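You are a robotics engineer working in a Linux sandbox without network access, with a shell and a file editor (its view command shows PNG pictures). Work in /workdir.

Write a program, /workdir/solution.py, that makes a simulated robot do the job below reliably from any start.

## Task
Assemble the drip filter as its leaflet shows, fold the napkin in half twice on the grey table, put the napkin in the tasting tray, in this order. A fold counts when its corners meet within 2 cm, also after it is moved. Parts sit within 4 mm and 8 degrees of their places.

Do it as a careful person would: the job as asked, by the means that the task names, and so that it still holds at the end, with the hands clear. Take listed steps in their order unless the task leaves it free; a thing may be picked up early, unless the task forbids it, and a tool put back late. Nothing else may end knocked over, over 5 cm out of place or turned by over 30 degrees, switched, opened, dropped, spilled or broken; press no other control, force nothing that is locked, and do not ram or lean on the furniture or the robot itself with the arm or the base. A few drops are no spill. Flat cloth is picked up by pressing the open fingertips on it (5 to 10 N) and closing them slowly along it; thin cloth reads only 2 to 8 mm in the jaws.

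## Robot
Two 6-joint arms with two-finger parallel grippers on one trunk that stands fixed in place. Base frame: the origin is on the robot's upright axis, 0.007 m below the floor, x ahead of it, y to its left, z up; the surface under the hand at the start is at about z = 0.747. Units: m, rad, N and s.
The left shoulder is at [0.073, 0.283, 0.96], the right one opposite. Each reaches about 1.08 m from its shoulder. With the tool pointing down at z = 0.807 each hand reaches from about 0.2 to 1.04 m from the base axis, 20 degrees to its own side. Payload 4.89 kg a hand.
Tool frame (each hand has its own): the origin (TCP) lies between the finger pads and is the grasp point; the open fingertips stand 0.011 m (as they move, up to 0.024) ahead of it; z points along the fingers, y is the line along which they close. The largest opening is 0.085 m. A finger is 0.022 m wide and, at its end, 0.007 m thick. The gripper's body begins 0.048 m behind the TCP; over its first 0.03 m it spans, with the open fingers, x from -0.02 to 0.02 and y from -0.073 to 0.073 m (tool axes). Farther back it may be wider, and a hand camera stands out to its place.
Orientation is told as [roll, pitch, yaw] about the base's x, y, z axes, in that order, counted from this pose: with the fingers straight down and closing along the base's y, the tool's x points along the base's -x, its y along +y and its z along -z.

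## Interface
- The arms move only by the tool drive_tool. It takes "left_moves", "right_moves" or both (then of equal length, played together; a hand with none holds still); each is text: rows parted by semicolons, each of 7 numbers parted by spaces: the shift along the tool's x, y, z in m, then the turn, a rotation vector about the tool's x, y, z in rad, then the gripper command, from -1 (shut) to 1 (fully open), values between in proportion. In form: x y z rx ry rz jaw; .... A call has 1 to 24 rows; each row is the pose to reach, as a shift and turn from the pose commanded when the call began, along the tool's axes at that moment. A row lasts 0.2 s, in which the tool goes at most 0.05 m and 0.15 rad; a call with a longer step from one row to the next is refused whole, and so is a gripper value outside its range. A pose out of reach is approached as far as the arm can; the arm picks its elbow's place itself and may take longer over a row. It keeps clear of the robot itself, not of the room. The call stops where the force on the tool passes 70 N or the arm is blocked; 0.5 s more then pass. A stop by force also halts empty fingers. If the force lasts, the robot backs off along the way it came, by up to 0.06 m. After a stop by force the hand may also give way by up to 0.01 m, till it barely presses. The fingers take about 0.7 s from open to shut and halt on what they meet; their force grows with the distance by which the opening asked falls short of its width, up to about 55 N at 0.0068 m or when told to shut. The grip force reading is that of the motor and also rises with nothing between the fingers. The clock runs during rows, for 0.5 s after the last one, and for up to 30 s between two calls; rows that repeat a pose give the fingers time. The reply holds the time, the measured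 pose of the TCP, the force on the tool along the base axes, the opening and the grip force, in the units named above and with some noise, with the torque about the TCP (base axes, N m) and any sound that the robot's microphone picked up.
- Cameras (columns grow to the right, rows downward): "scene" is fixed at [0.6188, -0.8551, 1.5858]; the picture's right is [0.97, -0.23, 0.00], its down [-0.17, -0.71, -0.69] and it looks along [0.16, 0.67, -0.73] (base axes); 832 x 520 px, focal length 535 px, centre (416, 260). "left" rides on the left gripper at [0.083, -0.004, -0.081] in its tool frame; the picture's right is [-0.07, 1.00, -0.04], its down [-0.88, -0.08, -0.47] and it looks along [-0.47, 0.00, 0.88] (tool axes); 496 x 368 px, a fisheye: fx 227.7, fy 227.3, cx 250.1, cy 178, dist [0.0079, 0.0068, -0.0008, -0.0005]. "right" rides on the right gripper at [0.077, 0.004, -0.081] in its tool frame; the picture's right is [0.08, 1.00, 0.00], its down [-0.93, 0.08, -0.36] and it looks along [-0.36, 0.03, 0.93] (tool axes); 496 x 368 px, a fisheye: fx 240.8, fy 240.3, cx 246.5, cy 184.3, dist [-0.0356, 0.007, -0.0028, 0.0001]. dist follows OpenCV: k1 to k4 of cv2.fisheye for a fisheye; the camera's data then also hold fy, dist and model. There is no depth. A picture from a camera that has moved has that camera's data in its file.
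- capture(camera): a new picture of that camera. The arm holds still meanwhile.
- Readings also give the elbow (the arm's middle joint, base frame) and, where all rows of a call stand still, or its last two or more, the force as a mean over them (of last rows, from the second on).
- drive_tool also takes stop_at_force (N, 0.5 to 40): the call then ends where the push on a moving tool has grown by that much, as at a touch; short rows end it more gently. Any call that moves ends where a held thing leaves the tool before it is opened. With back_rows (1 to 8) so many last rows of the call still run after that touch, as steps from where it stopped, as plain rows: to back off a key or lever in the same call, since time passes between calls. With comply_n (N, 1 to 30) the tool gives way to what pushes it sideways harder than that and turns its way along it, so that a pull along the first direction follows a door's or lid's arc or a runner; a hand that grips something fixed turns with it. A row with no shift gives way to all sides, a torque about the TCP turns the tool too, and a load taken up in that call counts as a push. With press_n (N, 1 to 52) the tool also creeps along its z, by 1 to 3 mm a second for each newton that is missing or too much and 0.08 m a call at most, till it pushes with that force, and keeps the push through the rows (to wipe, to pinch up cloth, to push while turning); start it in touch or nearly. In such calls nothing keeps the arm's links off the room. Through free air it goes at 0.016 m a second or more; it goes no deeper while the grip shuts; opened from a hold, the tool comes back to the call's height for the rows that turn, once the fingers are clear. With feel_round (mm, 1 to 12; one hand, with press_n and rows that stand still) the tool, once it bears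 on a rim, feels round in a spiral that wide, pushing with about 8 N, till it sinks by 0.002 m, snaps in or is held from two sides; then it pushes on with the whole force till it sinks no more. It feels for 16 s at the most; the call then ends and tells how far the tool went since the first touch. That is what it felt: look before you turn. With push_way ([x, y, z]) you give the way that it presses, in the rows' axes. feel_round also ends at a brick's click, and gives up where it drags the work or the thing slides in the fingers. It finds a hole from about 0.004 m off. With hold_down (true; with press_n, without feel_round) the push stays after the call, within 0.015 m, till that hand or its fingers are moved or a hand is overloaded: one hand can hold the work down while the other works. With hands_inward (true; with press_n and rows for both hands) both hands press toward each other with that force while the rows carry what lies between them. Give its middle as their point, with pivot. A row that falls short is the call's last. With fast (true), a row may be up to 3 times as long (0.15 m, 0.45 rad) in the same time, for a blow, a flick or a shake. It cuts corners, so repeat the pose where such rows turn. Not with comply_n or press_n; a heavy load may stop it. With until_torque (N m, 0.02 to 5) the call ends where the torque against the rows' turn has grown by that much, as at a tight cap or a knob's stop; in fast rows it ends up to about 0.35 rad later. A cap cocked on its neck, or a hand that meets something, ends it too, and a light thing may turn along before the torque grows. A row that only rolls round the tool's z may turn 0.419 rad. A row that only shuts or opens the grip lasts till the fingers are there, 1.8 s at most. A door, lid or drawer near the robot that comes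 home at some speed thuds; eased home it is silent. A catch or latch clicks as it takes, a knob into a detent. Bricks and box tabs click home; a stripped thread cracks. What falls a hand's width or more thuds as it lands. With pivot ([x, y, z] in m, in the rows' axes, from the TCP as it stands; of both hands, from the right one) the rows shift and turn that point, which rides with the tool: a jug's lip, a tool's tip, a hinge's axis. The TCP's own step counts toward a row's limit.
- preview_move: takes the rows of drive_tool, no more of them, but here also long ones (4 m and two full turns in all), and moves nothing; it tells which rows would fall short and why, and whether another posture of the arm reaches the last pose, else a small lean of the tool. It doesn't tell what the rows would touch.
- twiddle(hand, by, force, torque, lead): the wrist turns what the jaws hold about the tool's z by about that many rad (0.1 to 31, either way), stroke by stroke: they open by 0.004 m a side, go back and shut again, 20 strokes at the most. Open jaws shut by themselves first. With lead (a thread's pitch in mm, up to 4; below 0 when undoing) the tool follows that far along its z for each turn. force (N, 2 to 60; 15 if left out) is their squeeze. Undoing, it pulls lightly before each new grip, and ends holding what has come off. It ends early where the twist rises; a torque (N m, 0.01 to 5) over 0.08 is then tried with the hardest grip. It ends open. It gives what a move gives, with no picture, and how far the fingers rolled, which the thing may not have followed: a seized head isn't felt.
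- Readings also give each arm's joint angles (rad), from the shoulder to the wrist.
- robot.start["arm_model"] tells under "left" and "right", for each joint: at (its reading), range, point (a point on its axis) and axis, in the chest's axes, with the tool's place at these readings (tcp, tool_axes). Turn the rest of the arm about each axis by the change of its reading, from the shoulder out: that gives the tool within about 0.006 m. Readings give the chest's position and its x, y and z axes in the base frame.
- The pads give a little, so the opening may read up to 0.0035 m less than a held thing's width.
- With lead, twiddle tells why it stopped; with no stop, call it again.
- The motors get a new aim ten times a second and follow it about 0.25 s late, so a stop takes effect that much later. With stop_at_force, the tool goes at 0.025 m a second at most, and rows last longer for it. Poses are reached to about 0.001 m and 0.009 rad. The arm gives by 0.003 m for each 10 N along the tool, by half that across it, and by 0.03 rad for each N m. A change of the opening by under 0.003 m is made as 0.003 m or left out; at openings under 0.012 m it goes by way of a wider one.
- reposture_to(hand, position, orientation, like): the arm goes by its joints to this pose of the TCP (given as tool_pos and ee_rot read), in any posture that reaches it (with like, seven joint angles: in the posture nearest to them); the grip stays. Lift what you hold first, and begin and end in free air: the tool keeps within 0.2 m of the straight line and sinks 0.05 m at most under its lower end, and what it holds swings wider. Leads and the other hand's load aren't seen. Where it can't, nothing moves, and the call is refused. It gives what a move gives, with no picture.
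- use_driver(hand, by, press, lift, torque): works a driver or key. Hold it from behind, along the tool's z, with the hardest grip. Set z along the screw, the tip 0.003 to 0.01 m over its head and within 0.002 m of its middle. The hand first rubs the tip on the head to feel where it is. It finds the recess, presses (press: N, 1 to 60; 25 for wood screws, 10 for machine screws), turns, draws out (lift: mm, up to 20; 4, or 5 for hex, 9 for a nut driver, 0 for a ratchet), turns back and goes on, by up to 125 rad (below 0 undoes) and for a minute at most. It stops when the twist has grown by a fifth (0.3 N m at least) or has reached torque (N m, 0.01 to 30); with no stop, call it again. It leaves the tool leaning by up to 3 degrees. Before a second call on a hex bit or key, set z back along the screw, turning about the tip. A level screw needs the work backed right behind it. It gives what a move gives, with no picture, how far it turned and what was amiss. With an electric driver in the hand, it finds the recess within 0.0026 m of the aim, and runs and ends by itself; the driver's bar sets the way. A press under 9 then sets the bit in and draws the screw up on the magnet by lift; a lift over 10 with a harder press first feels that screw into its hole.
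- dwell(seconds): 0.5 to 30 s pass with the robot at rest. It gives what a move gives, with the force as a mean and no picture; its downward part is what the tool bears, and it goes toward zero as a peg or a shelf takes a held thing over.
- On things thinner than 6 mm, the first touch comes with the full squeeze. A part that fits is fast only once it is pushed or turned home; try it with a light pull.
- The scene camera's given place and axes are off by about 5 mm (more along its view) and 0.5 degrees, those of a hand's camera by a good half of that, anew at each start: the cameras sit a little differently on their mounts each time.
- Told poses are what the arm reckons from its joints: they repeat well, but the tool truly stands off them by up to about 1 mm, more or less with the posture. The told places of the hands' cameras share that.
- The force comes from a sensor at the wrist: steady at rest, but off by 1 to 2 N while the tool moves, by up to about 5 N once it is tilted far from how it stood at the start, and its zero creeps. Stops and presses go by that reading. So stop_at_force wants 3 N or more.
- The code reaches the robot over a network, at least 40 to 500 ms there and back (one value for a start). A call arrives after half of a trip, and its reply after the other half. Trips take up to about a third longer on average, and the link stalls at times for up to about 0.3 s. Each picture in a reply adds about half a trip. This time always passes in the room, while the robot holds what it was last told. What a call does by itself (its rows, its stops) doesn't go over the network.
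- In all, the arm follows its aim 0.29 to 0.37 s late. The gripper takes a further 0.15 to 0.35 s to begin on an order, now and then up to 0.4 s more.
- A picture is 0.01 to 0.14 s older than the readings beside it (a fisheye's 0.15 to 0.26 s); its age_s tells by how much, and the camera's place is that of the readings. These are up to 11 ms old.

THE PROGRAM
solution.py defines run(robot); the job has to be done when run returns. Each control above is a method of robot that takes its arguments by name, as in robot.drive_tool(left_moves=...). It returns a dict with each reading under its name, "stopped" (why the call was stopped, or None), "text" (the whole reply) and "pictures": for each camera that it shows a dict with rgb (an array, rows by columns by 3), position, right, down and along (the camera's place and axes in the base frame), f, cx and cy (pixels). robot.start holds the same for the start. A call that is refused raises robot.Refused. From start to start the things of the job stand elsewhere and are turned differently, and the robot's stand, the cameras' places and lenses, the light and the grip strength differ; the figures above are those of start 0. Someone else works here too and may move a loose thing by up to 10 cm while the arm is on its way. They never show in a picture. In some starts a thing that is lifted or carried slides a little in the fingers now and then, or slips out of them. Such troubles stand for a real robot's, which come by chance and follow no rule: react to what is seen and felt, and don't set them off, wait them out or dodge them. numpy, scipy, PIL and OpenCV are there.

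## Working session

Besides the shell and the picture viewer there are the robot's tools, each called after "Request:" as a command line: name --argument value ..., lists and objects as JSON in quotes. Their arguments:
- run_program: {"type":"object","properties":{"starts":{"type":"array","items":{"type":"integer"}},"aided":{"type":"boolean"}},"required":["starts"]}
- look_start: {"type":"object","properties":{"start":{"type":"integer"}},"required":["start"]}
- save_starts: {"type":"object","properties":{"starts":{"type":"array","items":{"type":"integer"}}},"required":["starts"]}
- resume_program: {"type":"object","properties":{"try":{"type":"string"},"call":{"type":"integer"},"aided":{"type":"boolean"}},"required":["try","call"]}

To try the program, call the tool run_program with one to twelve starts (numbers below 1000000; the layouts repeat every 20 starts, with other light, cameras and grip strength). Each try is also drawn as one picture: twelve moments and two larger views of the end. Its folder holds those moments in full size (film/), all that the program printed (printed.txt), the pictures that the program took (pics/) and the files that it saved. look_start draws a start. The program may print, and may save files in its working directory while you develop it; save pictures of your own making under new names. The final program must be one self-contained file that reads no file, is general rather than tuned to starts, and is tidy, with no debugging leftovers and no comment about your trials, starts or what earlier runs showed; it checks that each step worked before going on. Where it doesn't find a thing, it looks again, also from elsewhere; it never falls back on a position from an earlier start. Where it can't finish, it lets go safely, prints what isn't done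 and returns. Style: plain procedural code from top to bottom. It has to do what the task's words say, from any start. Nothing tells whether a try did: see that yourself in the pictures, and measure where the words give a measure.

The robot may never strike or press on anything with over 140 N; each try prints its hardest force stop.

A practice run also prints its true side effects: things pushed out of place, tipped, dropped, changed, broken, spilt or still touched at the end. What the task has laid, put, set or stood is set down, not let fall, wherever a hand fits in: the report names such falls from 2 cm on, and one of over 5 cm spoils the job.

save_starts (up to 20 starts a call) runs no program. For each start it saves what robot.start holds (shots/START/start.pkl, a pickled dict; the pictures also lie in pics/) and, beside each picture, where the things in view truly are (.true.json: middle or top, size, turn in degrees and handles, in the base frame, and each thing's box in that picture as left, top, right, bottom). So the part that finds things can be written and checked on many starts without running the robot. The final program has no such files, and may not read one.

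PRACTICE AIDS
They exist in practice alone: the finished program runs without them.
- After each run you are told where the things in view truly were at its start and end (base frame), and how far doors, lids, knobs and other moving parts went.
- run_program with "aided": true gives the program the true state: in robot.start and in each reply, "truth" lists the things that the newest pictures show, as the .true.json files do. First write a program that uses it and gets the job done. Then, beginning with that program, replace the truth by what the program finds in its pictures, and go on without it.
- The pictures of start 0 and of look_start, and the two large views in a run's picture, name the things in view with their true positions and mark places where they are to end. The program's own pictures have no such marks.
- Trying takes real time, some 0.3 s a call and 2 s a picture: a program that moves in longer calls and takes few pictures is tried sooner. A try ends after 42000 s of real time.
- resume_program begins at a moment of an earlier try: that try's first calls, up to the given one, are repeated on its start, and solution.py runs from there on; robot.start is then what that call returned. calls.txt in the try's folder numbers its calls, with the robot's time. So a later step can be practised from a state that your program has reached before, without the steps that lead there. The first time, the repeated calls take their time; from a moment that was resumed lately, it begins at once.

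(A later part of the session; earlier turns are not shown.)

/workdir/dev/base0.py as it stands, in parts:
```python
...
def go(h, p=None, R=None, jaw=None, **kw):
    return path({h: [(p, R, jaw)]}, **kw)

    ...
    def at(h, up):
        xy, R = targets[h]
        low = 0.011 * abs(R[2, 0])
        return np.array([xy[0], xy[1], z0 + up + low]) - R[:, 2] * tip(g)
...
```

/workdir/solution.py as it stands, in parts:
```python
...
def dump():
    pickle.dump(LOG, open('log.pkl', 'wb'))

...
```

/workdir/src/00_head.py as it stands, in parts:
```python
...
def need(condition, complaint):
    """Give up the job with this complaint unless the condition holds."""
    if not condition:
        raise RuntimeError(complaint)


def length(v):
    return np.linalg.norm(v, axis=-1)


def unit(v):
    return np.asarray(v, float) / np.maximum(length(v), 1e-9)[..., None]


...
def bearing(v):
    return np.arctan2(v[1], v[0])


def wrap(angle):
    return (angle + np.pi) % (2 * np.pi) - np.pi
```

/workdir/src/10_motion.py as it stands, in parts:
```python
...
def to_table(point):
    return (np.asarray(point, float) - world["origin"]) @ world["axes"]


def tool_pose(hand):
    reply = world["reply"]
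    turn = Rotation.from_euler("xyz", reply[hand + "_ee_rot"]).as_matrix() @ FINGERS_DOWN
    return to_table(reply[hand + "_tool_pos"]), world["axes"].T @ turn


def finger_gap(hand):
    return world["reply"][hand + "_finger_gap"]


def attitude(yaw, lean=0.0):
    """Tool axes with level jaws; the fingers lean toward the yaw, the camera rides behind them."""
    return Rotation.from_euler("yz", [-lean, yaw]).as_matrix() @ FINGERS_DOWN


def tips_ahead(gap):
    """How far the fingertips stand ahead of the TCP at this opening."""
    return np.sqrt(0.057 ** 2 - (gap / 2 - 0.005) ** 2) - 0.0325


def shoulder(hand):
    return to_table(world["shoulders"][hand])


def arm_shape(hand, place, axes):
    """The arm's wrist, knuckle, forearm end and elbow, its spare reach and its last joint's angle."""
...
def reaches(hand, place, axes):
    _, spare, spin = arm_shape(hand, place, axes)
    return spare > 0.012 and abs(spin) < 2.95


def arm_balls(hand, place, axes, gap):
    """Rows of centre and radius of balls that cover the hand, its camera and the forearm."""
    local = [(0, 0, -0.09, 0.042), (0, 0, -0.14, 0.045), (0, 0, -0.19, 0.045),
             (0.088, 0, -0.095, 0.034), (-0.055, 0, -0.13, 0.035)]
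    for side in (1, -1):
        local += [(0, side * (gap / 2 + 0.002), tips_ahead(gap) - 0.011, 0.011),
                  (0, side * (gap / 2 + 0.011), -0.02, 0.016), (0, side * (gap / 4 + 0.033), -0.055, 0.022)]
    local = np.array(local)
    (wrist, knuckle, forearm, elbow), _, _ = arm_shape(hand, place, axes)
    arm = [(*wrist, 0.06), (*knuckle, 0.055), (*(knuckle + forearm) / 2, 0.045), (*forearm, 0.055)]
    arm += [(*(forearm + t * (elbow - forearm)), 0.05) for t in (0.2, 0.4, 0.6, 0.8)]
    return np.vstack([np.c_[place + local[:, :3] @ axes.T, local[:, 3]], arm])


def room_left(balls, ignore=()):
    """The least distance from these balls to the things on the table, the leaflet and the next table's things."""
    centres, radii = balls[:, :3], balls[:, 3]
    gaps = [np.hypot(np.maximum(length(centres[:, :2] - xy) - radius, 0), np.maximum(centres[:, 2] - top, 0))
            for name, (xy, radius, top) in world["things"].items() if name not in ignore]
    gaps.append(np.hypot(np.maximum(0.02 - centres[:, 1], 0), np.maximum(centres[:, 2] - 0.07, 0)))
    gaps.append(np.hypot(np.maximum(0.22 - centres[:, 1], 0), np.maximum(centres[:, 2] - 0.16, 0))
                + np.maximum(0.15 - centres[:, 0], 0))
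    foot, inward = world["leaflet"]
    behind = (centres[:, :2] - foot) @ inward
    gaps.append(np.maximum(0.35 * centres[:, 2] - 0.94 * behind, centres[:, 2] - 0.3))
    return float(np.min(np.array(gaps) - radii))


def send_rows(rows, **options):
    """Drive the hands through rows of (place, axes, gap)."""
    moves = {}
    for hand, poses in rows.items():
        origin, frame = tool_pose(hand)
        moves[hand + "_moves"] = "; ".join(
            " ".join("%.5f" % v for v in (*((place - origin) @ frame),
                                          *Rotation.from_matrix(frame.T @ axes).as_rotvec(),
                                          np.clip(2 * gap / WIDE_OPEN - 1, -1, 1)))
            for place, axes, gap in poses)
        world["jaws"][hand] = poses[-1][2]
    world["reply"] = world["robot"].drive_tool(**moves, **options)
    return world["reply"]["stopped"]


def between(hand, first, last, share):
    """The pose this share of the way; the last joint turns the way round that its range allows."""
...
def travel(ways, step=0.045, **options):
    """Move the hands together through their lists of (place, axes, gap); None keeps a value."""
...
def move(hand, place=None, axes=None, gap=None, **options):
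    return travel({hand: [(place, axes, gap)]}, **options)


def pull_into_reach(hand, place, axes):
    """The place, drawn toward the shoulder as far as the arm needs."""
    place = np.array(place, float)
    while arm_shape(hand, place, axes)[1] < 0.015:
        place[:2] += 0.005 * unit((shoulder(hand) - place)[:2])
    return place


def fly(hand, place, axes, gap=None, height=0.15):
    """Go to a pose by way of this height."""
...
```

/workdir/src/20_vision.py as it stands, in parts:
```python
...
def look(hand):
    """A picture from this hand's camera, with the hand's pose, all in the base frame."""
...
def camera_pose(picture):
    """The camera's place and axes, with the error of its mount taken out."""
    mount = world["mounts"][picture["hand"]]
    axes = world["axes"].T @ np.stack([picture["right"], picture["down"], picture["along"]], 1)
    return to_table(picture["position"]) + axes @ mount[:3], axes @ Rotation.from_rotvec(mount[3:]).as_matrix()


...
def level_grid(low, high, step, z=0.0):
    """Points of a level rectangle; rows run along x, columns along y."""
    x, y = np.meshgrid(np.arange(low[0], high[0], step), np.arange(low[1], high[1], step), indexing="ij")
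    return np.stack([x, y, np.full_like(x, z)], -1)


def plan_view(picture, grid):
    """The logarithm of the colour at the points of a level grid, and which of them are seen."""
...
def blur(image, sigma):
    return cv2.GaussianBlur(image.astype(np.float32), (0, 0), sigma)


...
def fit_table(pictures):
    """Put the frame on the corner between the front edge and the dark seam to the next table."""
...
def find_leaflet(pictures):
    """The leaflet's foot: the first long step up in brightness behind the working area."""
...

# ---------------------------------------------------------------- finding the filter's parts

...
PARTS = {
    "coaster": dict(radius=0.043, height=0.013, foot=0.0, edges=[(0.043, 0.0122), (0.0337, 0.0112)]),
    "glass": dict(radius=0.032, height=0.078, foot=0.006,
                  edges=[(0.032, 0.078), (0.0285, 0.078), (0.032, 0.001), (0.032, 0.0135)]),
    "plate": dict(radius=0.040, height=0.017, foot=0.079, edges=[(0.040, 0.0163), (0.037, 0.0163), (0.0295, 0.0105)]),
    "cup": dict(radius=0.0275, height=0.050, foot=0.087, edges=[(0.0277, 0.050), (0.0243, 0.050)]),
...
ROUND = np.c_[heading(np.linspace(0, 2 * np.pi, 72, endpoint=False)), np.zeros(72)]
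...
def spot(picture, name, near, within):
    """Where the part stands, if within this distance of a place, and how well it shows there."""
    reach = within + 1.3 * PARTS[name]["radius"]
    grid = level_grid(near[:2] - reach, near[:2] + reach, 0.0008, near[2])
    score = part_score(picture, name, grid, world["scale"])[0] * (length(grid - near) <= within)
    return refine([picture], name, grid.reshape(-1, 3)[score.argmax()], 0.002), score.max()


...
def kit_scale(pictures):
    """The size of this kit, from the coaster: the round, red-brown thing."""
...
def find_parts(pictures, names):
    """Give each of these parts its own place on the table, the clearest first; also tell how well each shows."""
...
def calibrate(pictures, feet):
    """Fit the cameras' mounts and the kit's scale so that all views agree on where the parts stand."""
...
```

View /workdir/tmp/a.png

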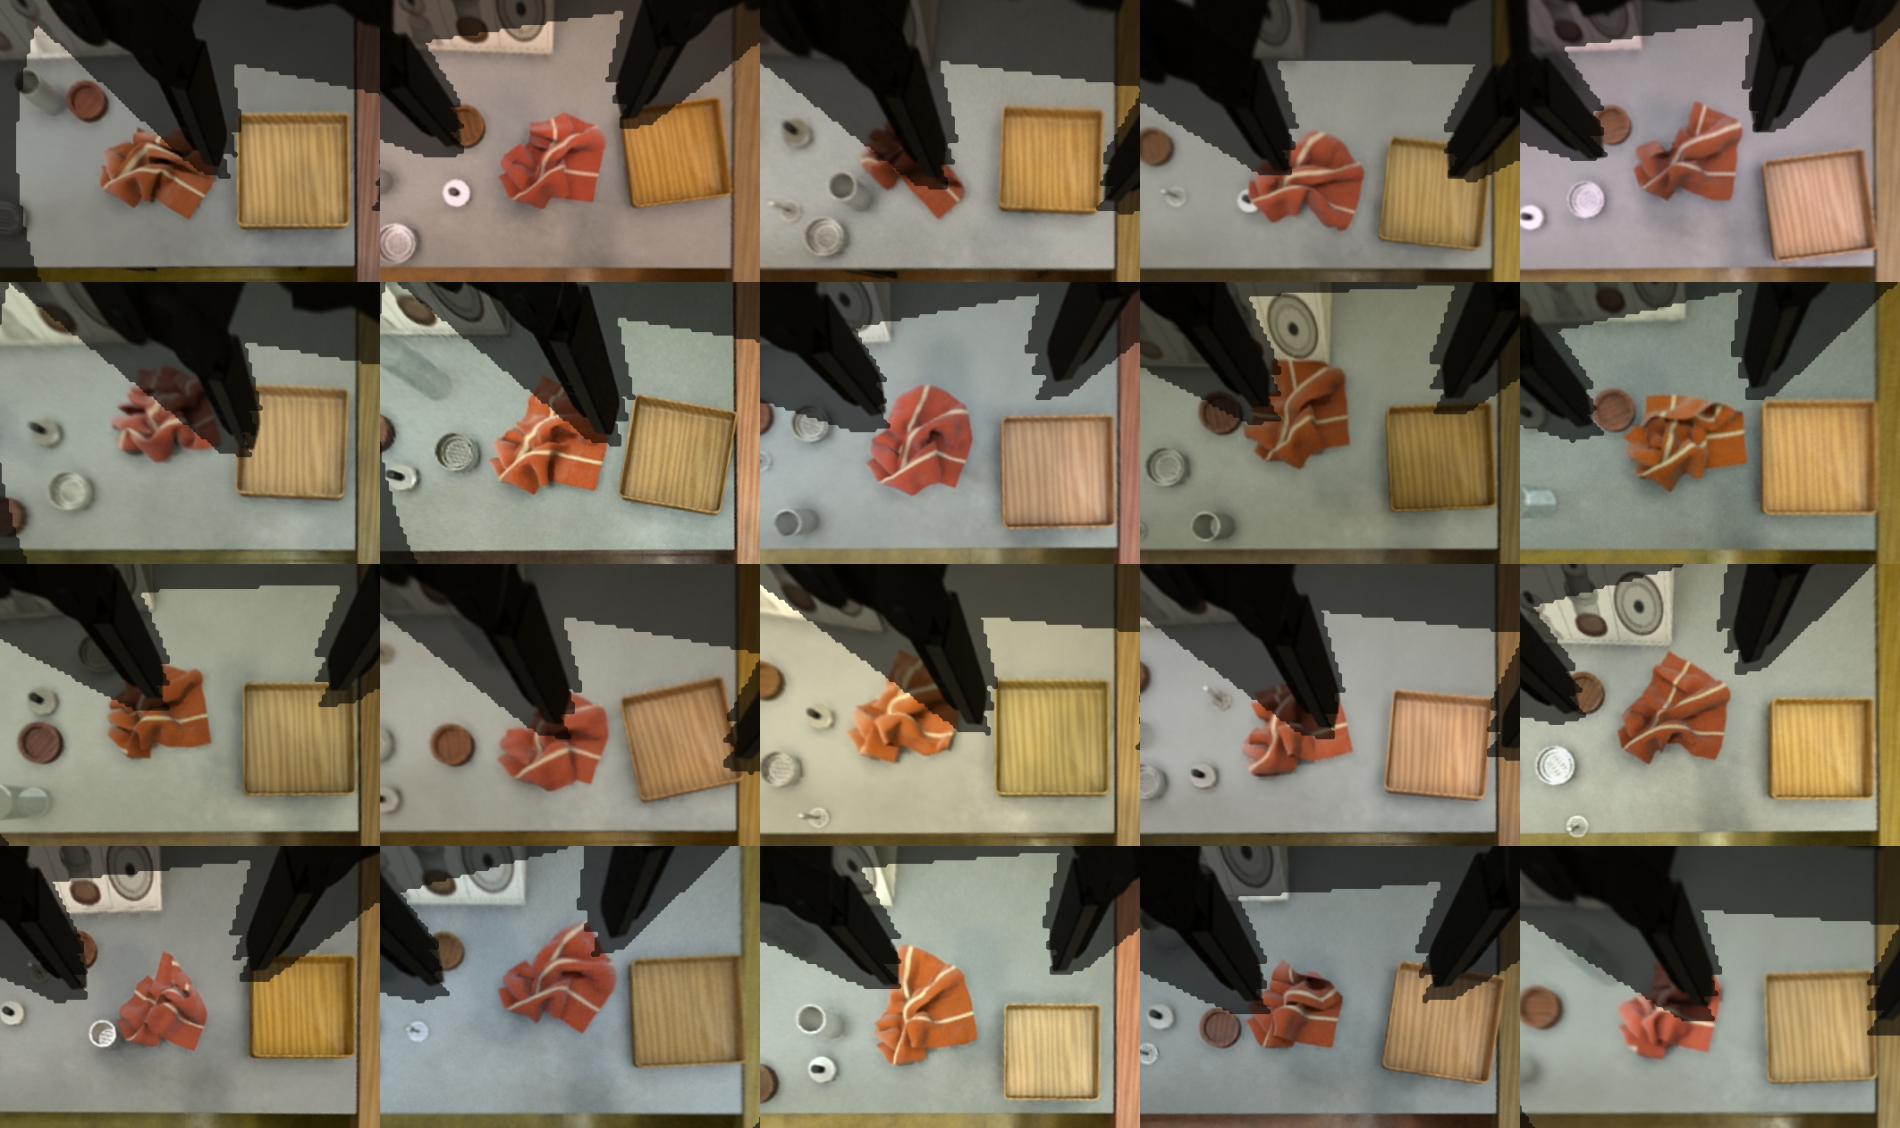

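```bash
cd /workdir && python3 - <<'EOF'
import re
p='src/10_motion.py'; s=open(p).read()
a=s.index('def arm_balls'); b=s.index('def send_rows')
s=s[:a]+'''def arm_balls(hand, place, axes, gap):
    """Rows of centre and radius of balls that cover the hand, its camera and the forearm."""
    local = [(0, 0, -0.09, 0.042), (0, 0, -0.14, 0.045), (0, 0, -0.19, 0.045),
             (0.088, 0, -0.095, 0.034), (-0.055, 0, -0.13, 0.035)]
    for side in (1, -1):
        local += [(0, side * (gap / 2 + 0.002), tips_ahead(gap) - 0.011, 0.011),
                  (0, side * (gap / 2 + 0.011), -0.02, 0.016), (0, side * (gap / 4 + 0.033), -0.055, 0.022)]
    local = np.array(local)
    (wrist, knuckle, forearm, elbow), _, _ = arm_shape(hand, place, axes)
    arm = [(*wrist, 0.06), (*knuckle, 0.055), (*(knuckle + forearm) / 2, 0.045), (*forearm, 0.055)]
    arm += [(*(forearm + t * (elbow - forearm)), 0.05) for t in (0.2, 0.4, 0.6, 0.8)]
    return np.vstack([np.c_[place + local[:, :3] @ axes.T, local[:, 3]], arm])


def room_beside(balls, xy, radius, top):
    """The least distance from these balls to an upright cylinder on the table."""
    return np.min(np.hypot(np.maximum(length(balls[:, :2] - xy) - radius, 0), np.maximum(balls[:, 2] - top, 0))
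                  - balls[:, 3])


def room_left(balls, ignore=()):
    """The least distance from these balls to the things on the table, the leaflet and the next table's things."""
    x, y, z, radii = balls.T
    foot, inward = world["leaflet"]
    gaps = [np.hypot(np.maximum(0.02 - y, 0), np.maximum(z - 0.07, 0)),
            np.hypot(np.maximum(0.22 - y, 0), np.maximum(z - 0.16, 0)) + np.maximum(0.15 - x, 0),
            np.max([0.35 * z - 0.94 * (balls[:, :2] - foot) @ inward, z - 0.3, -0.63 - y], 0),
            np.where(radii > 0.03, z, 1.0)]
    return min([np.min(gaps - radii)] + [room_beside(balls, *thing) for name, thing in world["things"].items()
                                         if name not in ignore])


'''+s[b:]
a=s.index('def fly')
s=s[:a]+'''def fly(hand, place, axes, gap=None, load=np.zeros((0, 4))):
    """Go up, across and down to a pose, as low as the arm and the balls of its load (tool frame) pass everything."""
    here, frame = tool_pose(hand)
    gap = world["jaws"][hand] if gap is None else gap
    options = []
    for height in np.arange(min(here[2], place[2], 0.3), 0.32, 0.015):
        up, over = (pull_into_reach(hand, at(p, max(p[2], height)), a) for p, a in ((here, frame), (place, axes)))
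        way = [(up, frame, world["jaws"][hand]), (over, axes, gap), (place, axes, gap)]
        poses = [between(hand, way[0], way[1], share) for share in np.linspace(0, 1, 8 + int(length(over - up) / 0.03))]
        room = room_left(np.vstack([np.vstack([arm_balls(hand, *pose), np.c_[pose[0] + load[:, :3] @ pose[1].T, load[:, 3]]])
                                    for pose in poses]))
        options.append((room - 0.02 * height, way))
        if room > 0.012:
            break
    stopped = travel({hand: max(options, key=lambda option: option[0])[1]})
    need(length(tool_pose(hand)[0] - place) < 0.02 or len(load), "the %s arm was held up: %s" % (hand, stopped))
    return stopped


def park(hand):
    """Draw the hand back beside the table's front, out of the other one's way."""
    place = to_table(world["shoulders"][hand] * (1, 1.15, 1) + (0.4, 0, 0.1))
    if length(tool_pose(hand)[0] - place) > 0.02:
        fly(hand, place, world["axes"].T @ attitude(0), WIDE_OPEN)


def other(hand):
    return HANDS[hand == "left"]


'''
open(p,'w').write(s)

p='src/20_vision.py'; s=open(p).read()
a=s.index("# ---------------------------------------------------------------- finding the filter's parts")
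s=s[:a]+'''# ---------------------------------------------------------------- the napkin and the tray by their colours

def tint_view(picture, grid):
    """A plan view in which the grey table's colour is zero, and what of it is seen."""
    view, seen = plan_view(picture, level_grid((0.01, -0.94), (0.5, -0.01), 0.006))
    warmth = view[seen] @ (1, 0, -1)
    grey = np.median(view[seen][warmth < np.percentile(warmth, 25) + 0.06], 0)
    view, seen = plan_view(picture, grid)
    return view - grey, seen


def largest_patch(mask):
    """The largest connected patch of a mask, with its holes filled."""
    outlines = cv2.findContours(np.uint8(mask), cv2.RETR_EXTERNAL, cv2.CHAIN_APPROX_NONE)[0]
    patch = np.zeros(mask.shape, np.uint8)
    if outlines:
        cv2.drawContours(patch, [max(outlines, key=cv2.contourArea)], 0, 1, -1)
    return patch > 0


def morph(mask, operation, size):
    return cv2.morphologyEx(np.uint8(mask), operation, cv2.getStructuringElement(cv2.MORPH_ELLIPSE, (size, size))) > 0


def note_patch(name, points, top):
    """Enter a flat thing among the obstacles as a set of small cylinders."""
    world["things"] = {key: thing for key, thing in world["things"].items() if key != name}
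    cells = np.unique(np.round(points[:, :2] / 0.02), axis=0) * 0.02
    world["things"][name] = (cells[:, None], 0.008, top)


def find_heap(pictures):
    """Note where the crumpled napkin lies."""
    grid = level_grid((0.0, -0.75), (0.5, -0.2), 0.002, 0.01)
    views = [tint_view(picture, grid) for picture in pictures]
    votes = sum(seen * np.sign(view @ (1, -1, 0) - 0.38) for view, seen in views)
    heap = largest_patch(morph(morph(votes > 0, cv2.MORPH_CLOSE, 9), cv2.MORPH_OPEN, 9))
    need(heap.sum() > 1500, "the napkin isn't to be seen")
    note_patch("napkin", grid[heap], 0.04)


'''+s[a:]
s=s.replace('''    world["things"] = {key: thing for key, thing in world["things"].items() if key != name}
''','')
open(p,'w').write(s)
EOF
cat > src/30_assembly.py <<'EOF'
# ---------------------------------------------------------------- looking over the table

def view_from(hand, xy, height, yaw, lean=0.0):
    """A picture from as near to this pose as the hand gets."""
    axes = attitude(yaw, lean)
    place = pull_into_reach(hand, at(xy, height), axes)
    while place[2] < 0.3 and room_left(arm_balls(hand, place, axes, WIDE_OPEN)) < 0.015:
        place = pull_into_reach(hand, place + (-0.005, 0, 0.015), axes)
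    spin = arm_shape(hand, place, axes)[2]
    park(other(hand))
    fly(hand, place, axes @ Rotation.from_euler("z", spin - np.clip(spin, -2.9, 2.9)).as_matrix(), WIDE_OPEN)
    return look(hand)


def find_table():
    """Find the table's edges by sight and its height by touch."""
    for ahead in (0.68, 0.75, 0.6):
        travel({hand: [(to_table((ahead, y, 1.1)), world["axes"].T @ attitude(0, -0.15), WIDE_OPEN)]
                for hand, y in zip(HANDS, (0.22, -0.38))})
        pictures = [look(hand) for hand in HANDS]
        if fit_table(pictures):
            break
    else:
        need(False, "the grey table isn't to be seen")
    grid = level_grid((0.0, -0.7), (0.25, -0.42), 0.002)
    view, seen = tint_view(pictures[1], grid)
    bare = seen & (abs(blur(view, 1.5) @ (1, 0, -1)) < 0.12) & (abs(blur(view, 1.5) - blur(view, 8))[..., 0] < 0.08)
    room = cv2.distanceTransform(np.pad(np.uint8(bare), 1), cv2.DIST_L2, 3)[1:-1, 1:-1]
    xy = grid.reshape(-1, 3)[room.argmax()]
    move("right", at(xy, 0.05), attitude(0), 0.0)
    need(move("right", at(xy, -0.005), stop_at_force=4, step=0.003), "the table top wasn't felt")
    world["origin"] = world["origin"] + UP * (tool_pose("right")[0][2] - tips_ahead(0))
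    move("right", at(xy, 0.12))
    fit_table(pictures)
    return pictures


def survey_views():
    return [view_from(*view) for view in (
        ("right", (0.27, -0.5), 0.17, 0.0), ("right", (0.31, -0.3), 0.17, 1.5), ("right", (0.27, -0.26), 0.17, 2.9, -0.3),
        ("left", (0.19, -0.34), 0.17, 0.0), ("left", (0.19, -0.12), 0.17, 0.0), ("left", (0.31, -0.18), 0.17, -1.5),
        ("left", (0.2, -0.2), 0.17, -2.7))]


def note_part(name, foot):
    world["feet"][name] = foot
    world["things"][name] = (foot[:2], PARTS[name]["radius"] * world["scale"], foot[2] + PARTS[name]["height"] * world["scale"])


def survey():
    """Find the table and everything on it."""
    overview = find_table()
    pictures = survey_views()
    find_leaflet(overview + pictures)
    find_heap(overview + pictures)
    world["scale"] = kit_scale(pictures)
    feet, _ = find_parts(pictures, list(PARTS))
    for name, foot in calibrate(pictures, feet).items():
        note_part(name, foot)


def search_again(names):
    """Look over the table again for these parts."""
    feet, scores = find_parts(survey_views(), names)
    for name in names:
        need(scores[name] > (0.07 if name == "glass" else 0.25), "the %s isn't to be seen standing on the table" % name)
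        note_part(name, feet[name])


# ---------------------------------------------------------------- handling the filter's parts

# How each part is held, at the kit's nominal size: the radius of the gripped face (below zero where
# the fingers spread inside a rim), the heights of that face's top and of the fingertips, and the
# play that the fingers have on each side when they come and go.
GRIPS = {
    "coaster": dict(radius=-0.033, top=0.0115, tips=0.0065, play=0.007),
    "glass": dict(radius=0.032, top=0.078, tips=0.048, play=0.008),
    "plate": dict(radius=-0.037, top=0.0165, tips=0.0125, play=0.0045),
    "cup": dict(radius=0.0275, top=0.050, tips=0.022, play=0.008),
    "press": dict(radius=0.006, top=0.040, tips=0.027, play=0.004),
    "lid": dict(radius=0.009, top=0.028, tips=0.014, play=0.008),
}


def gaps_for(name):
    """The finger gaps at which the part is free, is touched, and is held."""
    radius, play = GRIPS[name]["radius"] * world["scale"], GRIPS[name]["play"]
    if radius > 0:
        return min(2 * (radius + play), WIDE_OPEN), 2 * radius, 2 * radius - 0.005
    touch = 2 * (np.sqrt(radius ** 2 - 0.011 ** 2) - 0.007)
    return touch - 2 * play, touch, touch + 0.008


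def grip_offset(name, axes):
    """From the part's foot to the TCP of a hand that holds it with these axes."""
    top, tips = GRIPS[name]["top"] * world["scale"], GRIPS[name]["tips"] * world["scale"]
    sine, cosine = abs(axes[2, 0]) + 1e-6, -axes[2, 2]
    if GRIPS[name]["radius"] > 0:
        forward = (top - tips - 0.011 * sine) / 2 * sine / cosine + 0.004 * sine
    else:
        forward = 0.011 * cosine - (min((top - tips) / sine, 0.022) * cosine - (top - tips) * sine / cosine) / 2
    return at(forward * unit(axes[:2, 2]), tips + 0.011 * sine) - axes[:, 2] * tips_ahead(gaps_for(name)[1])


def best_grip(hand, name, foot, most_lean):
    """The merit and axes of the most upright and roomy way for this hand to hold the part there, if there is one."""
    outward, options = bearing(foot - shoulder(hand)), []
    for lean in np.arange(0, most_lean + 0.01, 0.08):
        for yaw in outward + np.arange(-3, 3.2, 0.2):
            axes = attitude(yaw, lean * np.sign(np.cos(yaw - outward)))
            place = foot + grip_offset(name, axes)
            if reaches(hand, place, axes) and reaches(hand, place + 0.025 * UP, axes):
                room = room_left(arm_balls(hand, place, axes, gaps_for(name)[0]), [name] + world["stacked"] * bool(foot[2]))
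                options.append((40 * min(room, 0.012) + 100 * min(room, 0.002) - 2 * lean - 0.03 * abs(yaw - outward), axes))
        if options and max(merit for merit, _ in options) > 0.5 - 2 * lean:
            break
    return max(options, key=lambda option: option[0], default=(-np.inf, None))


def shows(name, score):
    return score > 0.25


def settle(hand, place, axes, gap=None):
    """Move to a pose and take out what the arm misses it by."""
    for _ in range(3):
        stopped = move(hand, place, axes, gap, step=0.025)
        if stopped or length(tool_pose(hand)[0] - place) < 0.0003:
            return stopped
    return None


def work_fingers(hand, gap):
    """Open or close to this gap while the fingertips stay where they are."""
    place, axes = tool_pose(hand)
    now = finger_gap(hand)
    gaps = np.linspace(now, gap, max(2, int(abs(gap - now) / 0.004) + 1))[1:]
    send_rows({hand: [(place + axes[:, 2] * (tips_ahead(now) - tips_ahead(g)), axes, g) for g in gaps]})


def held_foot(hand, name, offset):
    """Where the foot of the held part is seen, or None if it isn't in the fingers."""
    foot, score = spot(look(hand), name, tool_pose(hand)[0] - offset, 0.008)
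    pinched = GRIPS[name]["radius"] < 0 or finger_gap(hand) > gaps_for(name)[2] + 0.001
    return foot if pinched and shows(name, score) else None


def take(hand, name, axes):
    """Pick the part up. Tells the way from its foot to the TCP, or None if it wasn't there or didn't come along."""
    free, touch, tight = gaps_for(name)
    foot, offset = world["feet"][name], grip_offset(name, axes)
    above = UP * ((PARTS[name]["height"] - GRIPS[name]["tips"]) * world["scale"] + 0.018)
    park(other(hand))
    fly(hand, pull_into_reach(hand, foot + offset + above, axes), axes, max(free, 0.06))
    foot, score = spot(look(hand), name, foot, 0.012)
    if not shows(name, score):
        return None
    note_part(name, foot)
    move(hand, pull_into_reach(hand, foot + offset + above - 0.01 * UP, axes), axes, free)
    if GRIPS[name]["radius"] < 0:
        move(hand, foot + offset - 0.006 * UP, stop_at_force=3.5, step=0.002)
        move(hand, tool_pose(hand)[0] + 0.002 * UP)
    else:
        move(hand, foot + offset, stop_at_force=8, step=0.005)
    work_fingers(hand, touch)
    move(hand, gap=tight)
    offset = tool_pose(hand)[0] - foot
    look(hand)
    move(hand, tool_pose(hand)[0] + 0.015 * UP, step=0.008)
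    return offset if held_foot(hand, name, offset) is not None else None


def set_down(hand, name, offset, target, axes):
    """Carry the held part to the target and seat it. Tells whether it stands there."""
    size = PARTS[name]["radius"] * world["scale"]
    load = np.c_[(size * ROUND[::9] - offset) @ tool_pose(hand)[1], np.full(8, 0.004)]
    offset = axes @ tool_pose(hand)[1].T @ offset
    del world["things"][name]
    fly(hand, target + offset + 0.022 * UP, axes, load=load)
    foot = held_foot(hand, name, offset)
    if foot is None:
        return False
    offset = tool_pose(hand)[0] - foot
    settle(hand, target + offset + 0.011 * UP, axes)
    move(hand, target + offset - 0.005 * UP, stop_at_force=3.5, step=0.002)
    high = (tool_pose(hand)[0] - offset - target)[2]
    print(name, "high %.4f" % high)
    look(hand)
    move(hand, tool_pose(hand)[0] + 0.0015 * UP)
    work_fingers(hand, gaps_for(name)[0])
    above = UP * ((PARTS[name]["height"] - GRIPS[name]["tips"]) * world["scale"] + 0.018)
    move(hand, pull_into_reach(hand, tool_pose(hand)[0] + above, axes), step=0.015)
    move(hand, gap=max(gaps_for(name)[0], 0.06))
    foot, score = spot(look(hand), name, target, 0.012)
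    note_part(name, foot)
    return shows(name, score) and length(foot - target) < 0.003


def bring(name, target, hand, most_lean):
    """Take the part and stand it on the target."""
    axes = best_grip(hand, name, world["feet"][name], most_lean)[1]
    offset = take(hand, name, axes)
    if offset is None:
        return False
    lean = np.arcsin(-axes[2, 0])
    return set_down(hand, name, offset, target, axes if abs(lean) > 0.01 else best_grip(hand, name, target, 0)[1])


def free_spot(name, hands, site):
    """A clear place on the table that these hands reach upright, near to where the part stands."""
    best = (-np.inf, None)
    for foot in level_grid((0.06, -0.62), (0.34, -0.06), 0.02).reshape(-1, 3):
        if all(reaches(hand, at(foot, 0.13), attitude(0)) for hand in hands):
            room = min(room_left(np.array([[*foot, 0.0]]), [name]), length(foot[:2] - site) - 0.06)
            best = max(best, (min(room, 0.075) - 0.03 * length(foot - world["feet"][name]), foot), key=lambda b: b[0])
    return best[1]


def choose_site():
    """The hand that builds and the place for the stack that leaves the arms the most room for the napkin."""
    balls = []
    for hand, y in zip(HANDS, (-0.3, -0.62)):
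        for x in (0.04, 0.18, 0.32):
            outward = bearing((x, y) - shoulder(hand)[:2])
            lean = next((l for l in np.arange(0, 0.9, 0.05) if reaches(hand, at((x, y), 0.03), attitude(outward, l))), 0.9)
            balls.append(arm_balls(hand, at((x, y), 0.025), attitude(outward, lean), 0.04))
    balls, options = np.vstack(balls), []
    for hand, low, high in (("left", (0.06, -0.12), (0.46, -0.055)), ("right", (0.3, -0.89), (0.55, -0.72))):
        for foot in level_grid(low, high, 0.01).reshape(-1, 3):
            disc = np.c_[foot + 0.046 * ROUND[::6], np.zeros(12)]
            if reaches(hand, at(foot, 0.21), attitude(0)) and room_left(disc, PARTS) > 0.02:
                crowd = sum(length(foot - world["feet"][name]) < 0.11 for name in list(PARTS)[1:])
                options.append((min(room_beside(balls, foot[:2], 0.045, 0.175), 0.06) - 0.01 * crowd
                                - 0.02 * length(foot - world["feet"]["coaster"]), hand, foot[:2]))
    need(options, "there is no free place for the filter")
    return max(options, key=lambda option: option[0])[1:]


def assemble():
    builder, site = choose_site()
    print(builder, site)
    for _ in range(30):
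        loose = [name for name in PARTS if name not in world["stacked"]]
        if not loose:
            return
        name = loose[0]
        crowding = [n for n in loose[1:] if length(world["feet"][n][:2] - site) < 0.06 + PARTS[n]["radius"]]
        if crowding and not world["stacked"]:
            name = crowding[0]
        if name == loose[0] and best_grip(builder, name, world["feet"][name], 0)[0] > -1:
            done = bring(name, at(site, PARTS[name]["foot"] * world["scale"]), builder, 0)
            if done:
                world["stacked"].append(name)
                site = world["feet"]["cup" if name == "press" else name][:2]
        else:
            hand = max(HANDS, key=lambda h: best_grip(h, name, world["feet"][name], 0.8)[0] + 0.1 * (h == builder))
            done = bring(name, free_spot(name, {hand, builder}, site), hand, 0.8)
        if not done:
            print("failed", name)
            search_again(loose)


EOF
cat > src/50_main.py <<'EOF'
# ---------------------------------------------------------------- the job

def run(robot):
    start = robot.start
    world.clear()
    world.update(robot=robot, reply=start, origin=np.array([0, 0, 0.745]), axes=np.eye(3), scale=1.0,
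                 jaws={hand: start[hand + "_finger_gap"] for hand in HANDS},
                 shoulders={hand: np.add(start["arm_model"][hand]["point"][0], start["chest position"]) for hand in HANDS},
                 mounts={hand: np.zeros(6) for hand in HANDS}, things={}, feet={}, stacked=[],
                 leaflet=(np.array([0.42, 0.0]), np.array([1.0, 0.0])))
    survey()
    assemble()
EOF
```

```text
(no output)
```

```bash
cd /workdir && wc -l src/*.py && grep -n "^def " src/10_motion.py src/20_vision.py src/30_assembly.py src/50_main.py | cut -c1-110
```

```text
   48 src/00_head.py
  177 src/10_motion.py
  305 src/20_vision.py
  262 src/30_assembly.py
   12 src/50_main.py
  804 total
src/10_motion.py:3:def to_table(point):
src/10_motion.py:7:def tool_pose(hand):
src/10_motion.py:13:def finger_gap(hand):
src/10_motion.py:17:def attitude(yaw, lean=0.0):
src/10_motion.py:22:def tips_ahead(gap):
src/10_motion.py:27:def shoulder(hand):
src/10_motion.py:31:def arm_shape(hand, place, axes):
src/10_motion.py:49:def reaches(hand, place, axes):
src/10_motion.py:54:def arm_balls(hand, place, axes, gap):
src/10_motion.py:68:def room_beside(balls, xy, radius, top):
src/10_motion.py:74:def room_left(balls, ignore=()):
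src/10_motion.py:86:def send_rows(rows, **options):
src/10_motion.py:101:def between(hand, first, last, share):
src/10_motion.py:112:def travel(ways, step=0.045, **options):
src/10_motion.py:136:def move(hand, place=None, axes=None, gap=None, **options):
src/10_motion.py:140:def pull_into_reach(hand, place, axes):
src/10_motion.py:148:def fly(hand, place, axes, gap=None, load=np.zeros((0, 4))):
src/10_motion.py:167:def park(hand):
src/10_motion.py:174:def other(hand):
src/20_vision.py:3:def look(hand):
src/20_vision.py:12:def camera_pose(picture):
src/20_vision.py:19:def project(picture, points):
src/20_vision.py:28:def in_view(picture, points):
src/20_vision.py:45:def sample(image, pixels):
src/20_vision.py:51:def level_grid(low, high, step, z=0.0):
src/20_vision.py:57:def plan_view(picture, grid):
src/20_vision.py:67:def blur(image, sigma):
src/20_vision.py:71:def best_line(evidence, grid, angles, low, high):
src/20_vision.py:83:def fit_table(pictures):
src/20_vision.py:100:def find_leaflet(pictures):
src/20_vision.py:114:def tint_view(picture, grid):
src/20_vision.py:123:def largest_patch(mask):
src/20_vision.py:132:def morph(mask, operation, size):
src/20_vision.py:136:def note_patch(name, points, top):
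src/20_vision.py:142:def find_heap(pictures):
src/20_vision.py:168:def edge_field(picture, grid):
src/20_vision.py:177:def part_score(picture, name, grid, scale):
src/20_vision.py:193:def tint_share(pictures, grid, mix, least, most):
src/20_vision.py:205:def joint_score(pictures, name, grid, scale):
src/20_vision.py:218:def edge_strength(pictures, name, feet, scale=None, axes=np.eye(3)):
src/20_vision.py:231:def refine(pictures, name, foot, span=0.003):
src/20_vision.py:239:def spot(picture, name, near, within):
src/20_vision.py:247:def search_area():
src/20_vision.py:254:def kit_scale(pictures):
src/20_vision.py:264:def find_parts(pictures, names):
src/20_vision.py:280:def calibrate(pictures, feet):
src/30_assembly.py:3:def view_from(hand, xy, height, yaw, lean=0.0):
src/30_assembly.py:15:def find_table():
src/30_assembly.py:38:def survey_views():
src/30_assembly.py:45:def note_part(name, foot):
src/30_assembly.py:50:def survey():
src/30_assembly.py:62:def search_again(names):
src/30_assembly.py:85:def gaps_for(name):
src/30_assembly.py:94:def grip_offset(name, axes):
src/30_assembly.py:105:def best_grip(hand, name, foot, most_lean):
src/30_assembly.py:120:def shows(name, score):
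src/30_assembly.py:124:def settle(hand, place, axes, gap=None):
src/30_assembly.py:133:def work_fingers(hand, gap):
src/30_assembly.py:141:def held_foot(hand, name, offset):
src/30_assembly.py:148:def take(hand, name, axes):
src/30_assembly.py:173:def set_down(hand, name, offset, target, axes):
src/30_assembly.py:199:def bring(name, target, hand, most_lean):
src/30_assembly.py:209:def free_spot(name, hands, site):
src/30_assembly.py:219:def choose_site():
src/30_assembly.py:239:def assemble():
src/50_main.py:3:def run(robot):
```

```bash
cd /workdir && python3 - <<'EOF'
p='src/20_vision.py'; s=open(p).read()
a=s.index("# ---------------------------------------------------------------- finding the filter's parts")
s=s[:a]+'''def find_tray(picture):
    """Note the middle, yaw and size of the tray's rim, in a picture from above it. Tells whether it was found."""
    grid = level_grid((-0.02, -0.95), (0.5, -0.55), 0.001, TRAY_RIM)
    view, seen = tint_view(picture, grid)
    view = blur(view, 1.0)
    eye = camera_pose(picture)[0]
    beyond = eye + (grid - eye) * eye[2] / (eye[2] - TRAY_RIM)
    cloth = morph(morph(view @ (1, -1, 0) > 0.42, cv2.MORPH_OPEN, 15), cv2.MORPH_DILATE, 15)
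    wood = seen & (view @ (1, 0, -1) > 0.16) & ~cloth & (beyond[..., 0] > 0.004) & (beyond[..., 1] > -0.943)
    points = grid[largest_patch(morph(wood, cv2.MORPH_OPEN, 21))]
    if len(points) < 20000:
        return False
    middle, size, angle = cv2.minAreaRect(np.float32(points[:, :2]))
    world["tray"] = (np.array(middle), wrap(4 * np.radians(angle)) / 4, min(size))
    note_patch("tray", points, TRAY_RIM)
    return max(size) < 1.15 * min(size)


'''+s[a:]
s=s.replace('''their colours

def tint_view''','''their colours

TRAY_RIM, TRAY_FLOOR = 0.028, 0.005


def tint_view''')
open(p,'w').write(s)
p='src/30_assembly.py'; s=open(p).read()
s=s.replace('''def note_part(name, foot):''','''def look_for_tray():
    need(any(find_tray(view_from("right", *view)) for view in (
        ((0.22, -0.8), 0.27, 0.0), ((0.2, -0.74), 0.3, 1.5), ((0.2, -0.8), 0.3, -1.5))), "the tray isn't to be seen")


def note_part(name, foot):''')
s=s.replace('''    overview = find_table()
''','''    overview = find_table()
    look_for_tray()
''')
open(p,'w').write(s)
EOF
cat > dev/tail.py <<'EOF'


# ================================================================ dev tail
import pickle as _pk, time as _time, traceback as _tb, sys as _sys, copy as _copy, builtins as _bi
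DEV = dict(pics=[], truth={}, n=0, trace=[], marks={})
FULL = {'coaster': 'coaster', 'glass': 'tasting glass', 'plate': 'filter plate', 'cup': 'filter cup', 'press': 'filter press', 'lid': 'filter lid'}
np.set_printoptions(precision=4, suppress=True, linewidth=200)

def trace(*a):
    DEV['trace'].append(' '.join(str(x) for x in a))

def print(*a):
    trace('  #', *a)

def _stack():
    f, out = _sys._getframe(2), []
    while f and f.f_code.co_name != 'run':
        if f.f_code.co_name not in ('send_rows', 'travel', 'move', 'call'):
            out.append(f.f_code.co_name + (':' + f.f_locals['name'] if isinstance(f.f_locals.get('name'), str) and len(out) < 2 else ''))
        f = f.f_back
    return '<'.join(out[:3])

def _state():
    return _copy.deepcopy({k: v for k, v in world.items() if k not in ('robot', 'reply') and not k.startswith('pic')})

class _Proxy:
    def __init__(self, robot):
        self.r, self.start, self.Refused = robot, robot.start, robot.Refused
        self.take(robot.start)
    def take(self, r):
        tr = r.get('truth') or []
        for t in (tr['things'] if isinstance(tr, dict) else tr):
            DEV['truth'][t['name']] = dict(t, call=DEV['n'])
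    def __getattr__(self, m):
        def call(**kw):
            r = getattr(self.r, m)(**kw)
            DEV['n'] += 1
            self.take(r)
            if m == 'capture':
                trace(DEV['n'], 'pic', len(DEV['pics']), kw['camera'], _stack())
            else:
                hs = [h for h in HANDS if h + '_moves' in kw] or HANDS
                snd = [l for l in r['text'].split('\n') if 'sound' in l.lower() or 'heard' in l.lower() or 'felt' in l.lower() or 'first touch' in l.lower()]
                trace(DEV['n'], '%.0fs' % r['time'], _stack(), *['%s %s g%.4f F%s' % (h[0].upper(), to_table(r[h + '_tool_pos']), r[h + '_finger_gap'], r[h + '_wrist_force']) for h in hs], r['stopped'] or '', *snd)
            return r
        return call

_look = look
def look(hand):
    p = _look(hand)
    DEV['pics'].append(dict(pic={k: v for k, v in p.items() if k != 'log'}, where=_stack(), truth=dict(DEV['truth']), world=_state(), call=DEV['n']))
    return p

def mark(tag):
    DEV['marks'][tag] = (DEV['n'], _state(), dict(DEV['truth']))
    trace('MARK', tag, DEV['n'])

def _marked(fn):
    def wrapped(*a, **k):
        mark(fn.__name__ + str(sum(t.startswith(fn.__name__) for t in DEV['marks'])))
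        return fn(*a, **k)
    return wrapped

for _n in ('assemble', 'do_napkin', 'spread_napkin', 'fold_once', 'fold_twice', 'put_in_tray'):
    if _n in globals():
        globals()[_n] = _marked(globals()[_n])

_run = run
def run(robot):
    t0 = _time.process_time()
    try:
        globals().get('experiment', _run)(_Proxy(robot))
    except Exception:
        trace(_tb.format_exc())
        _bi.print(_tb.format_exc()[-300:])
    mark('end')
    trace('cpu %.0f' % (_time.process_time() - t0))
    open('trace.txt', 'w').write('\n'.join(DEV['trace']) + '\n')
    _pk.dump(DEV['pics'], open('log.pkl', 'wb'))
    _pk.dump(DEV['marks'], open('marks.pkl', 'wb'))
EOF
cat > build.sh <<'EOF'
#!/bin/bash
# ./build.sh [dev [experiment.py]]
cd /workdir
cat src/*.py > solution.py
[ -n "$1" ] && cat dev/tail.py >> solution.py
[ -n "$2" ] && cat $2 >> solution.py
python3 -m py_compile solution.py
EOF
chmod +x build.sh; ./build.sh dev; df -h /workdir | tail -1; du -sh runs
```

```text
/dev/vda        252G  1.9G   80G   3% /
411M	runs
```

Request:
run_program --starts '[20]' --aided true

```text
start 20: the program ran to its end; ended at 1727 s after 864 calls; force stops 1, the hardest at 70 N; side effects: none; picture: runs/009_start20/film.png
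truly, at the start (base frame, m): coaster middle [0.932, 0.117, 0.753], turned -28.0 degrees; tasting glass middle [0.859, 0.391, 0.785], turned -75.0 degrees; filter plate middle [0.64, 0.238, 0.755], turned 139.0 degrees; filter cup middle [0.915, 0.199, 0.771], turned -176.0 degrees; filter press middle [0.691, 0.343, 0.766], turned 3.0 degrees; filter lid middle [0.594, 0.333, 0.76], turned 37.0 degrees; napkin middle [0.814, -0.053, 0.763], its own corners [[0.787, -0.008, 0.748], [0.835, 0.042, 0.764], [0.899, -0.027, 0.749], [0.724, -0.156, 0.748]], 31% lying open; grey table top [0.942, -0.001, 0.747], turned -78.0 degrees; tasting tray top [0.867, -0.36, 0.752], turned -78.0 degrees; tower lid middle [0.572, 0.465, 0.761], turned -71.0 degrees; drip spreader middle [0.684, 0.545, 0.756], turned -84.0 degrees; water vessel middle [0.606, 0.595, 0.787], turned -111.0 degrees; coffee cylinder middle [0.828, 0.562, 0.776], turned -54.0 degrees
truly, at the end (base frame, m): coaster middle [0.901, 0.349, 0.753], turned -14.0 degrees; tasting glass middle [0.902, 0.35, 0.79], turned -78.0 degrees; filter plate middle [0.667, 0.235, 0.755], turned 130.0 degrees; filter cup middle [0.915, 0.199, 0.771], turned -176.0 degrees; filter press middle [0.691, 0.343, 0.766], turned 3.0 degrees; filter lid middle [0.594, 0.333, 0.76], turned 37.0 degrees; napkin middle [0.814, -0.053, 0.763], its own corners [[0.787, -0.008, 0.748], [0.835, 0.042, 0.764], [0.899, -0.027, 0.749], [0.724, -0.156, 0.748]], 31% lying open; grey table top [0.942, -0.001, 0.747], turned -78.0 degrees; tasting tray top [0.867, -0.36, 0.752], turned -78.0 degrees; tower lid middle [0.572, 0.465, 0.761], turned -71.0 degrees; drip spreader middle [0.684, 0.545, 0.756], turned -84.0 degrees; coffee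 cylinder middle [0.828, 0.562, 0.776], turned -54.0 degrees; drip filter leaflet middle [1.123, 0.179, 0.881], turned -76.0 degrees; water vessel middle [0.606, 0.595, 0.787], turned -111.0 degrees; ceramic filter middle [0.678, 0.619, 0.786], turned -95.0 degrees; drip flask middle [0.797, 0.647, 0.779], turned -123.0 degrees
```

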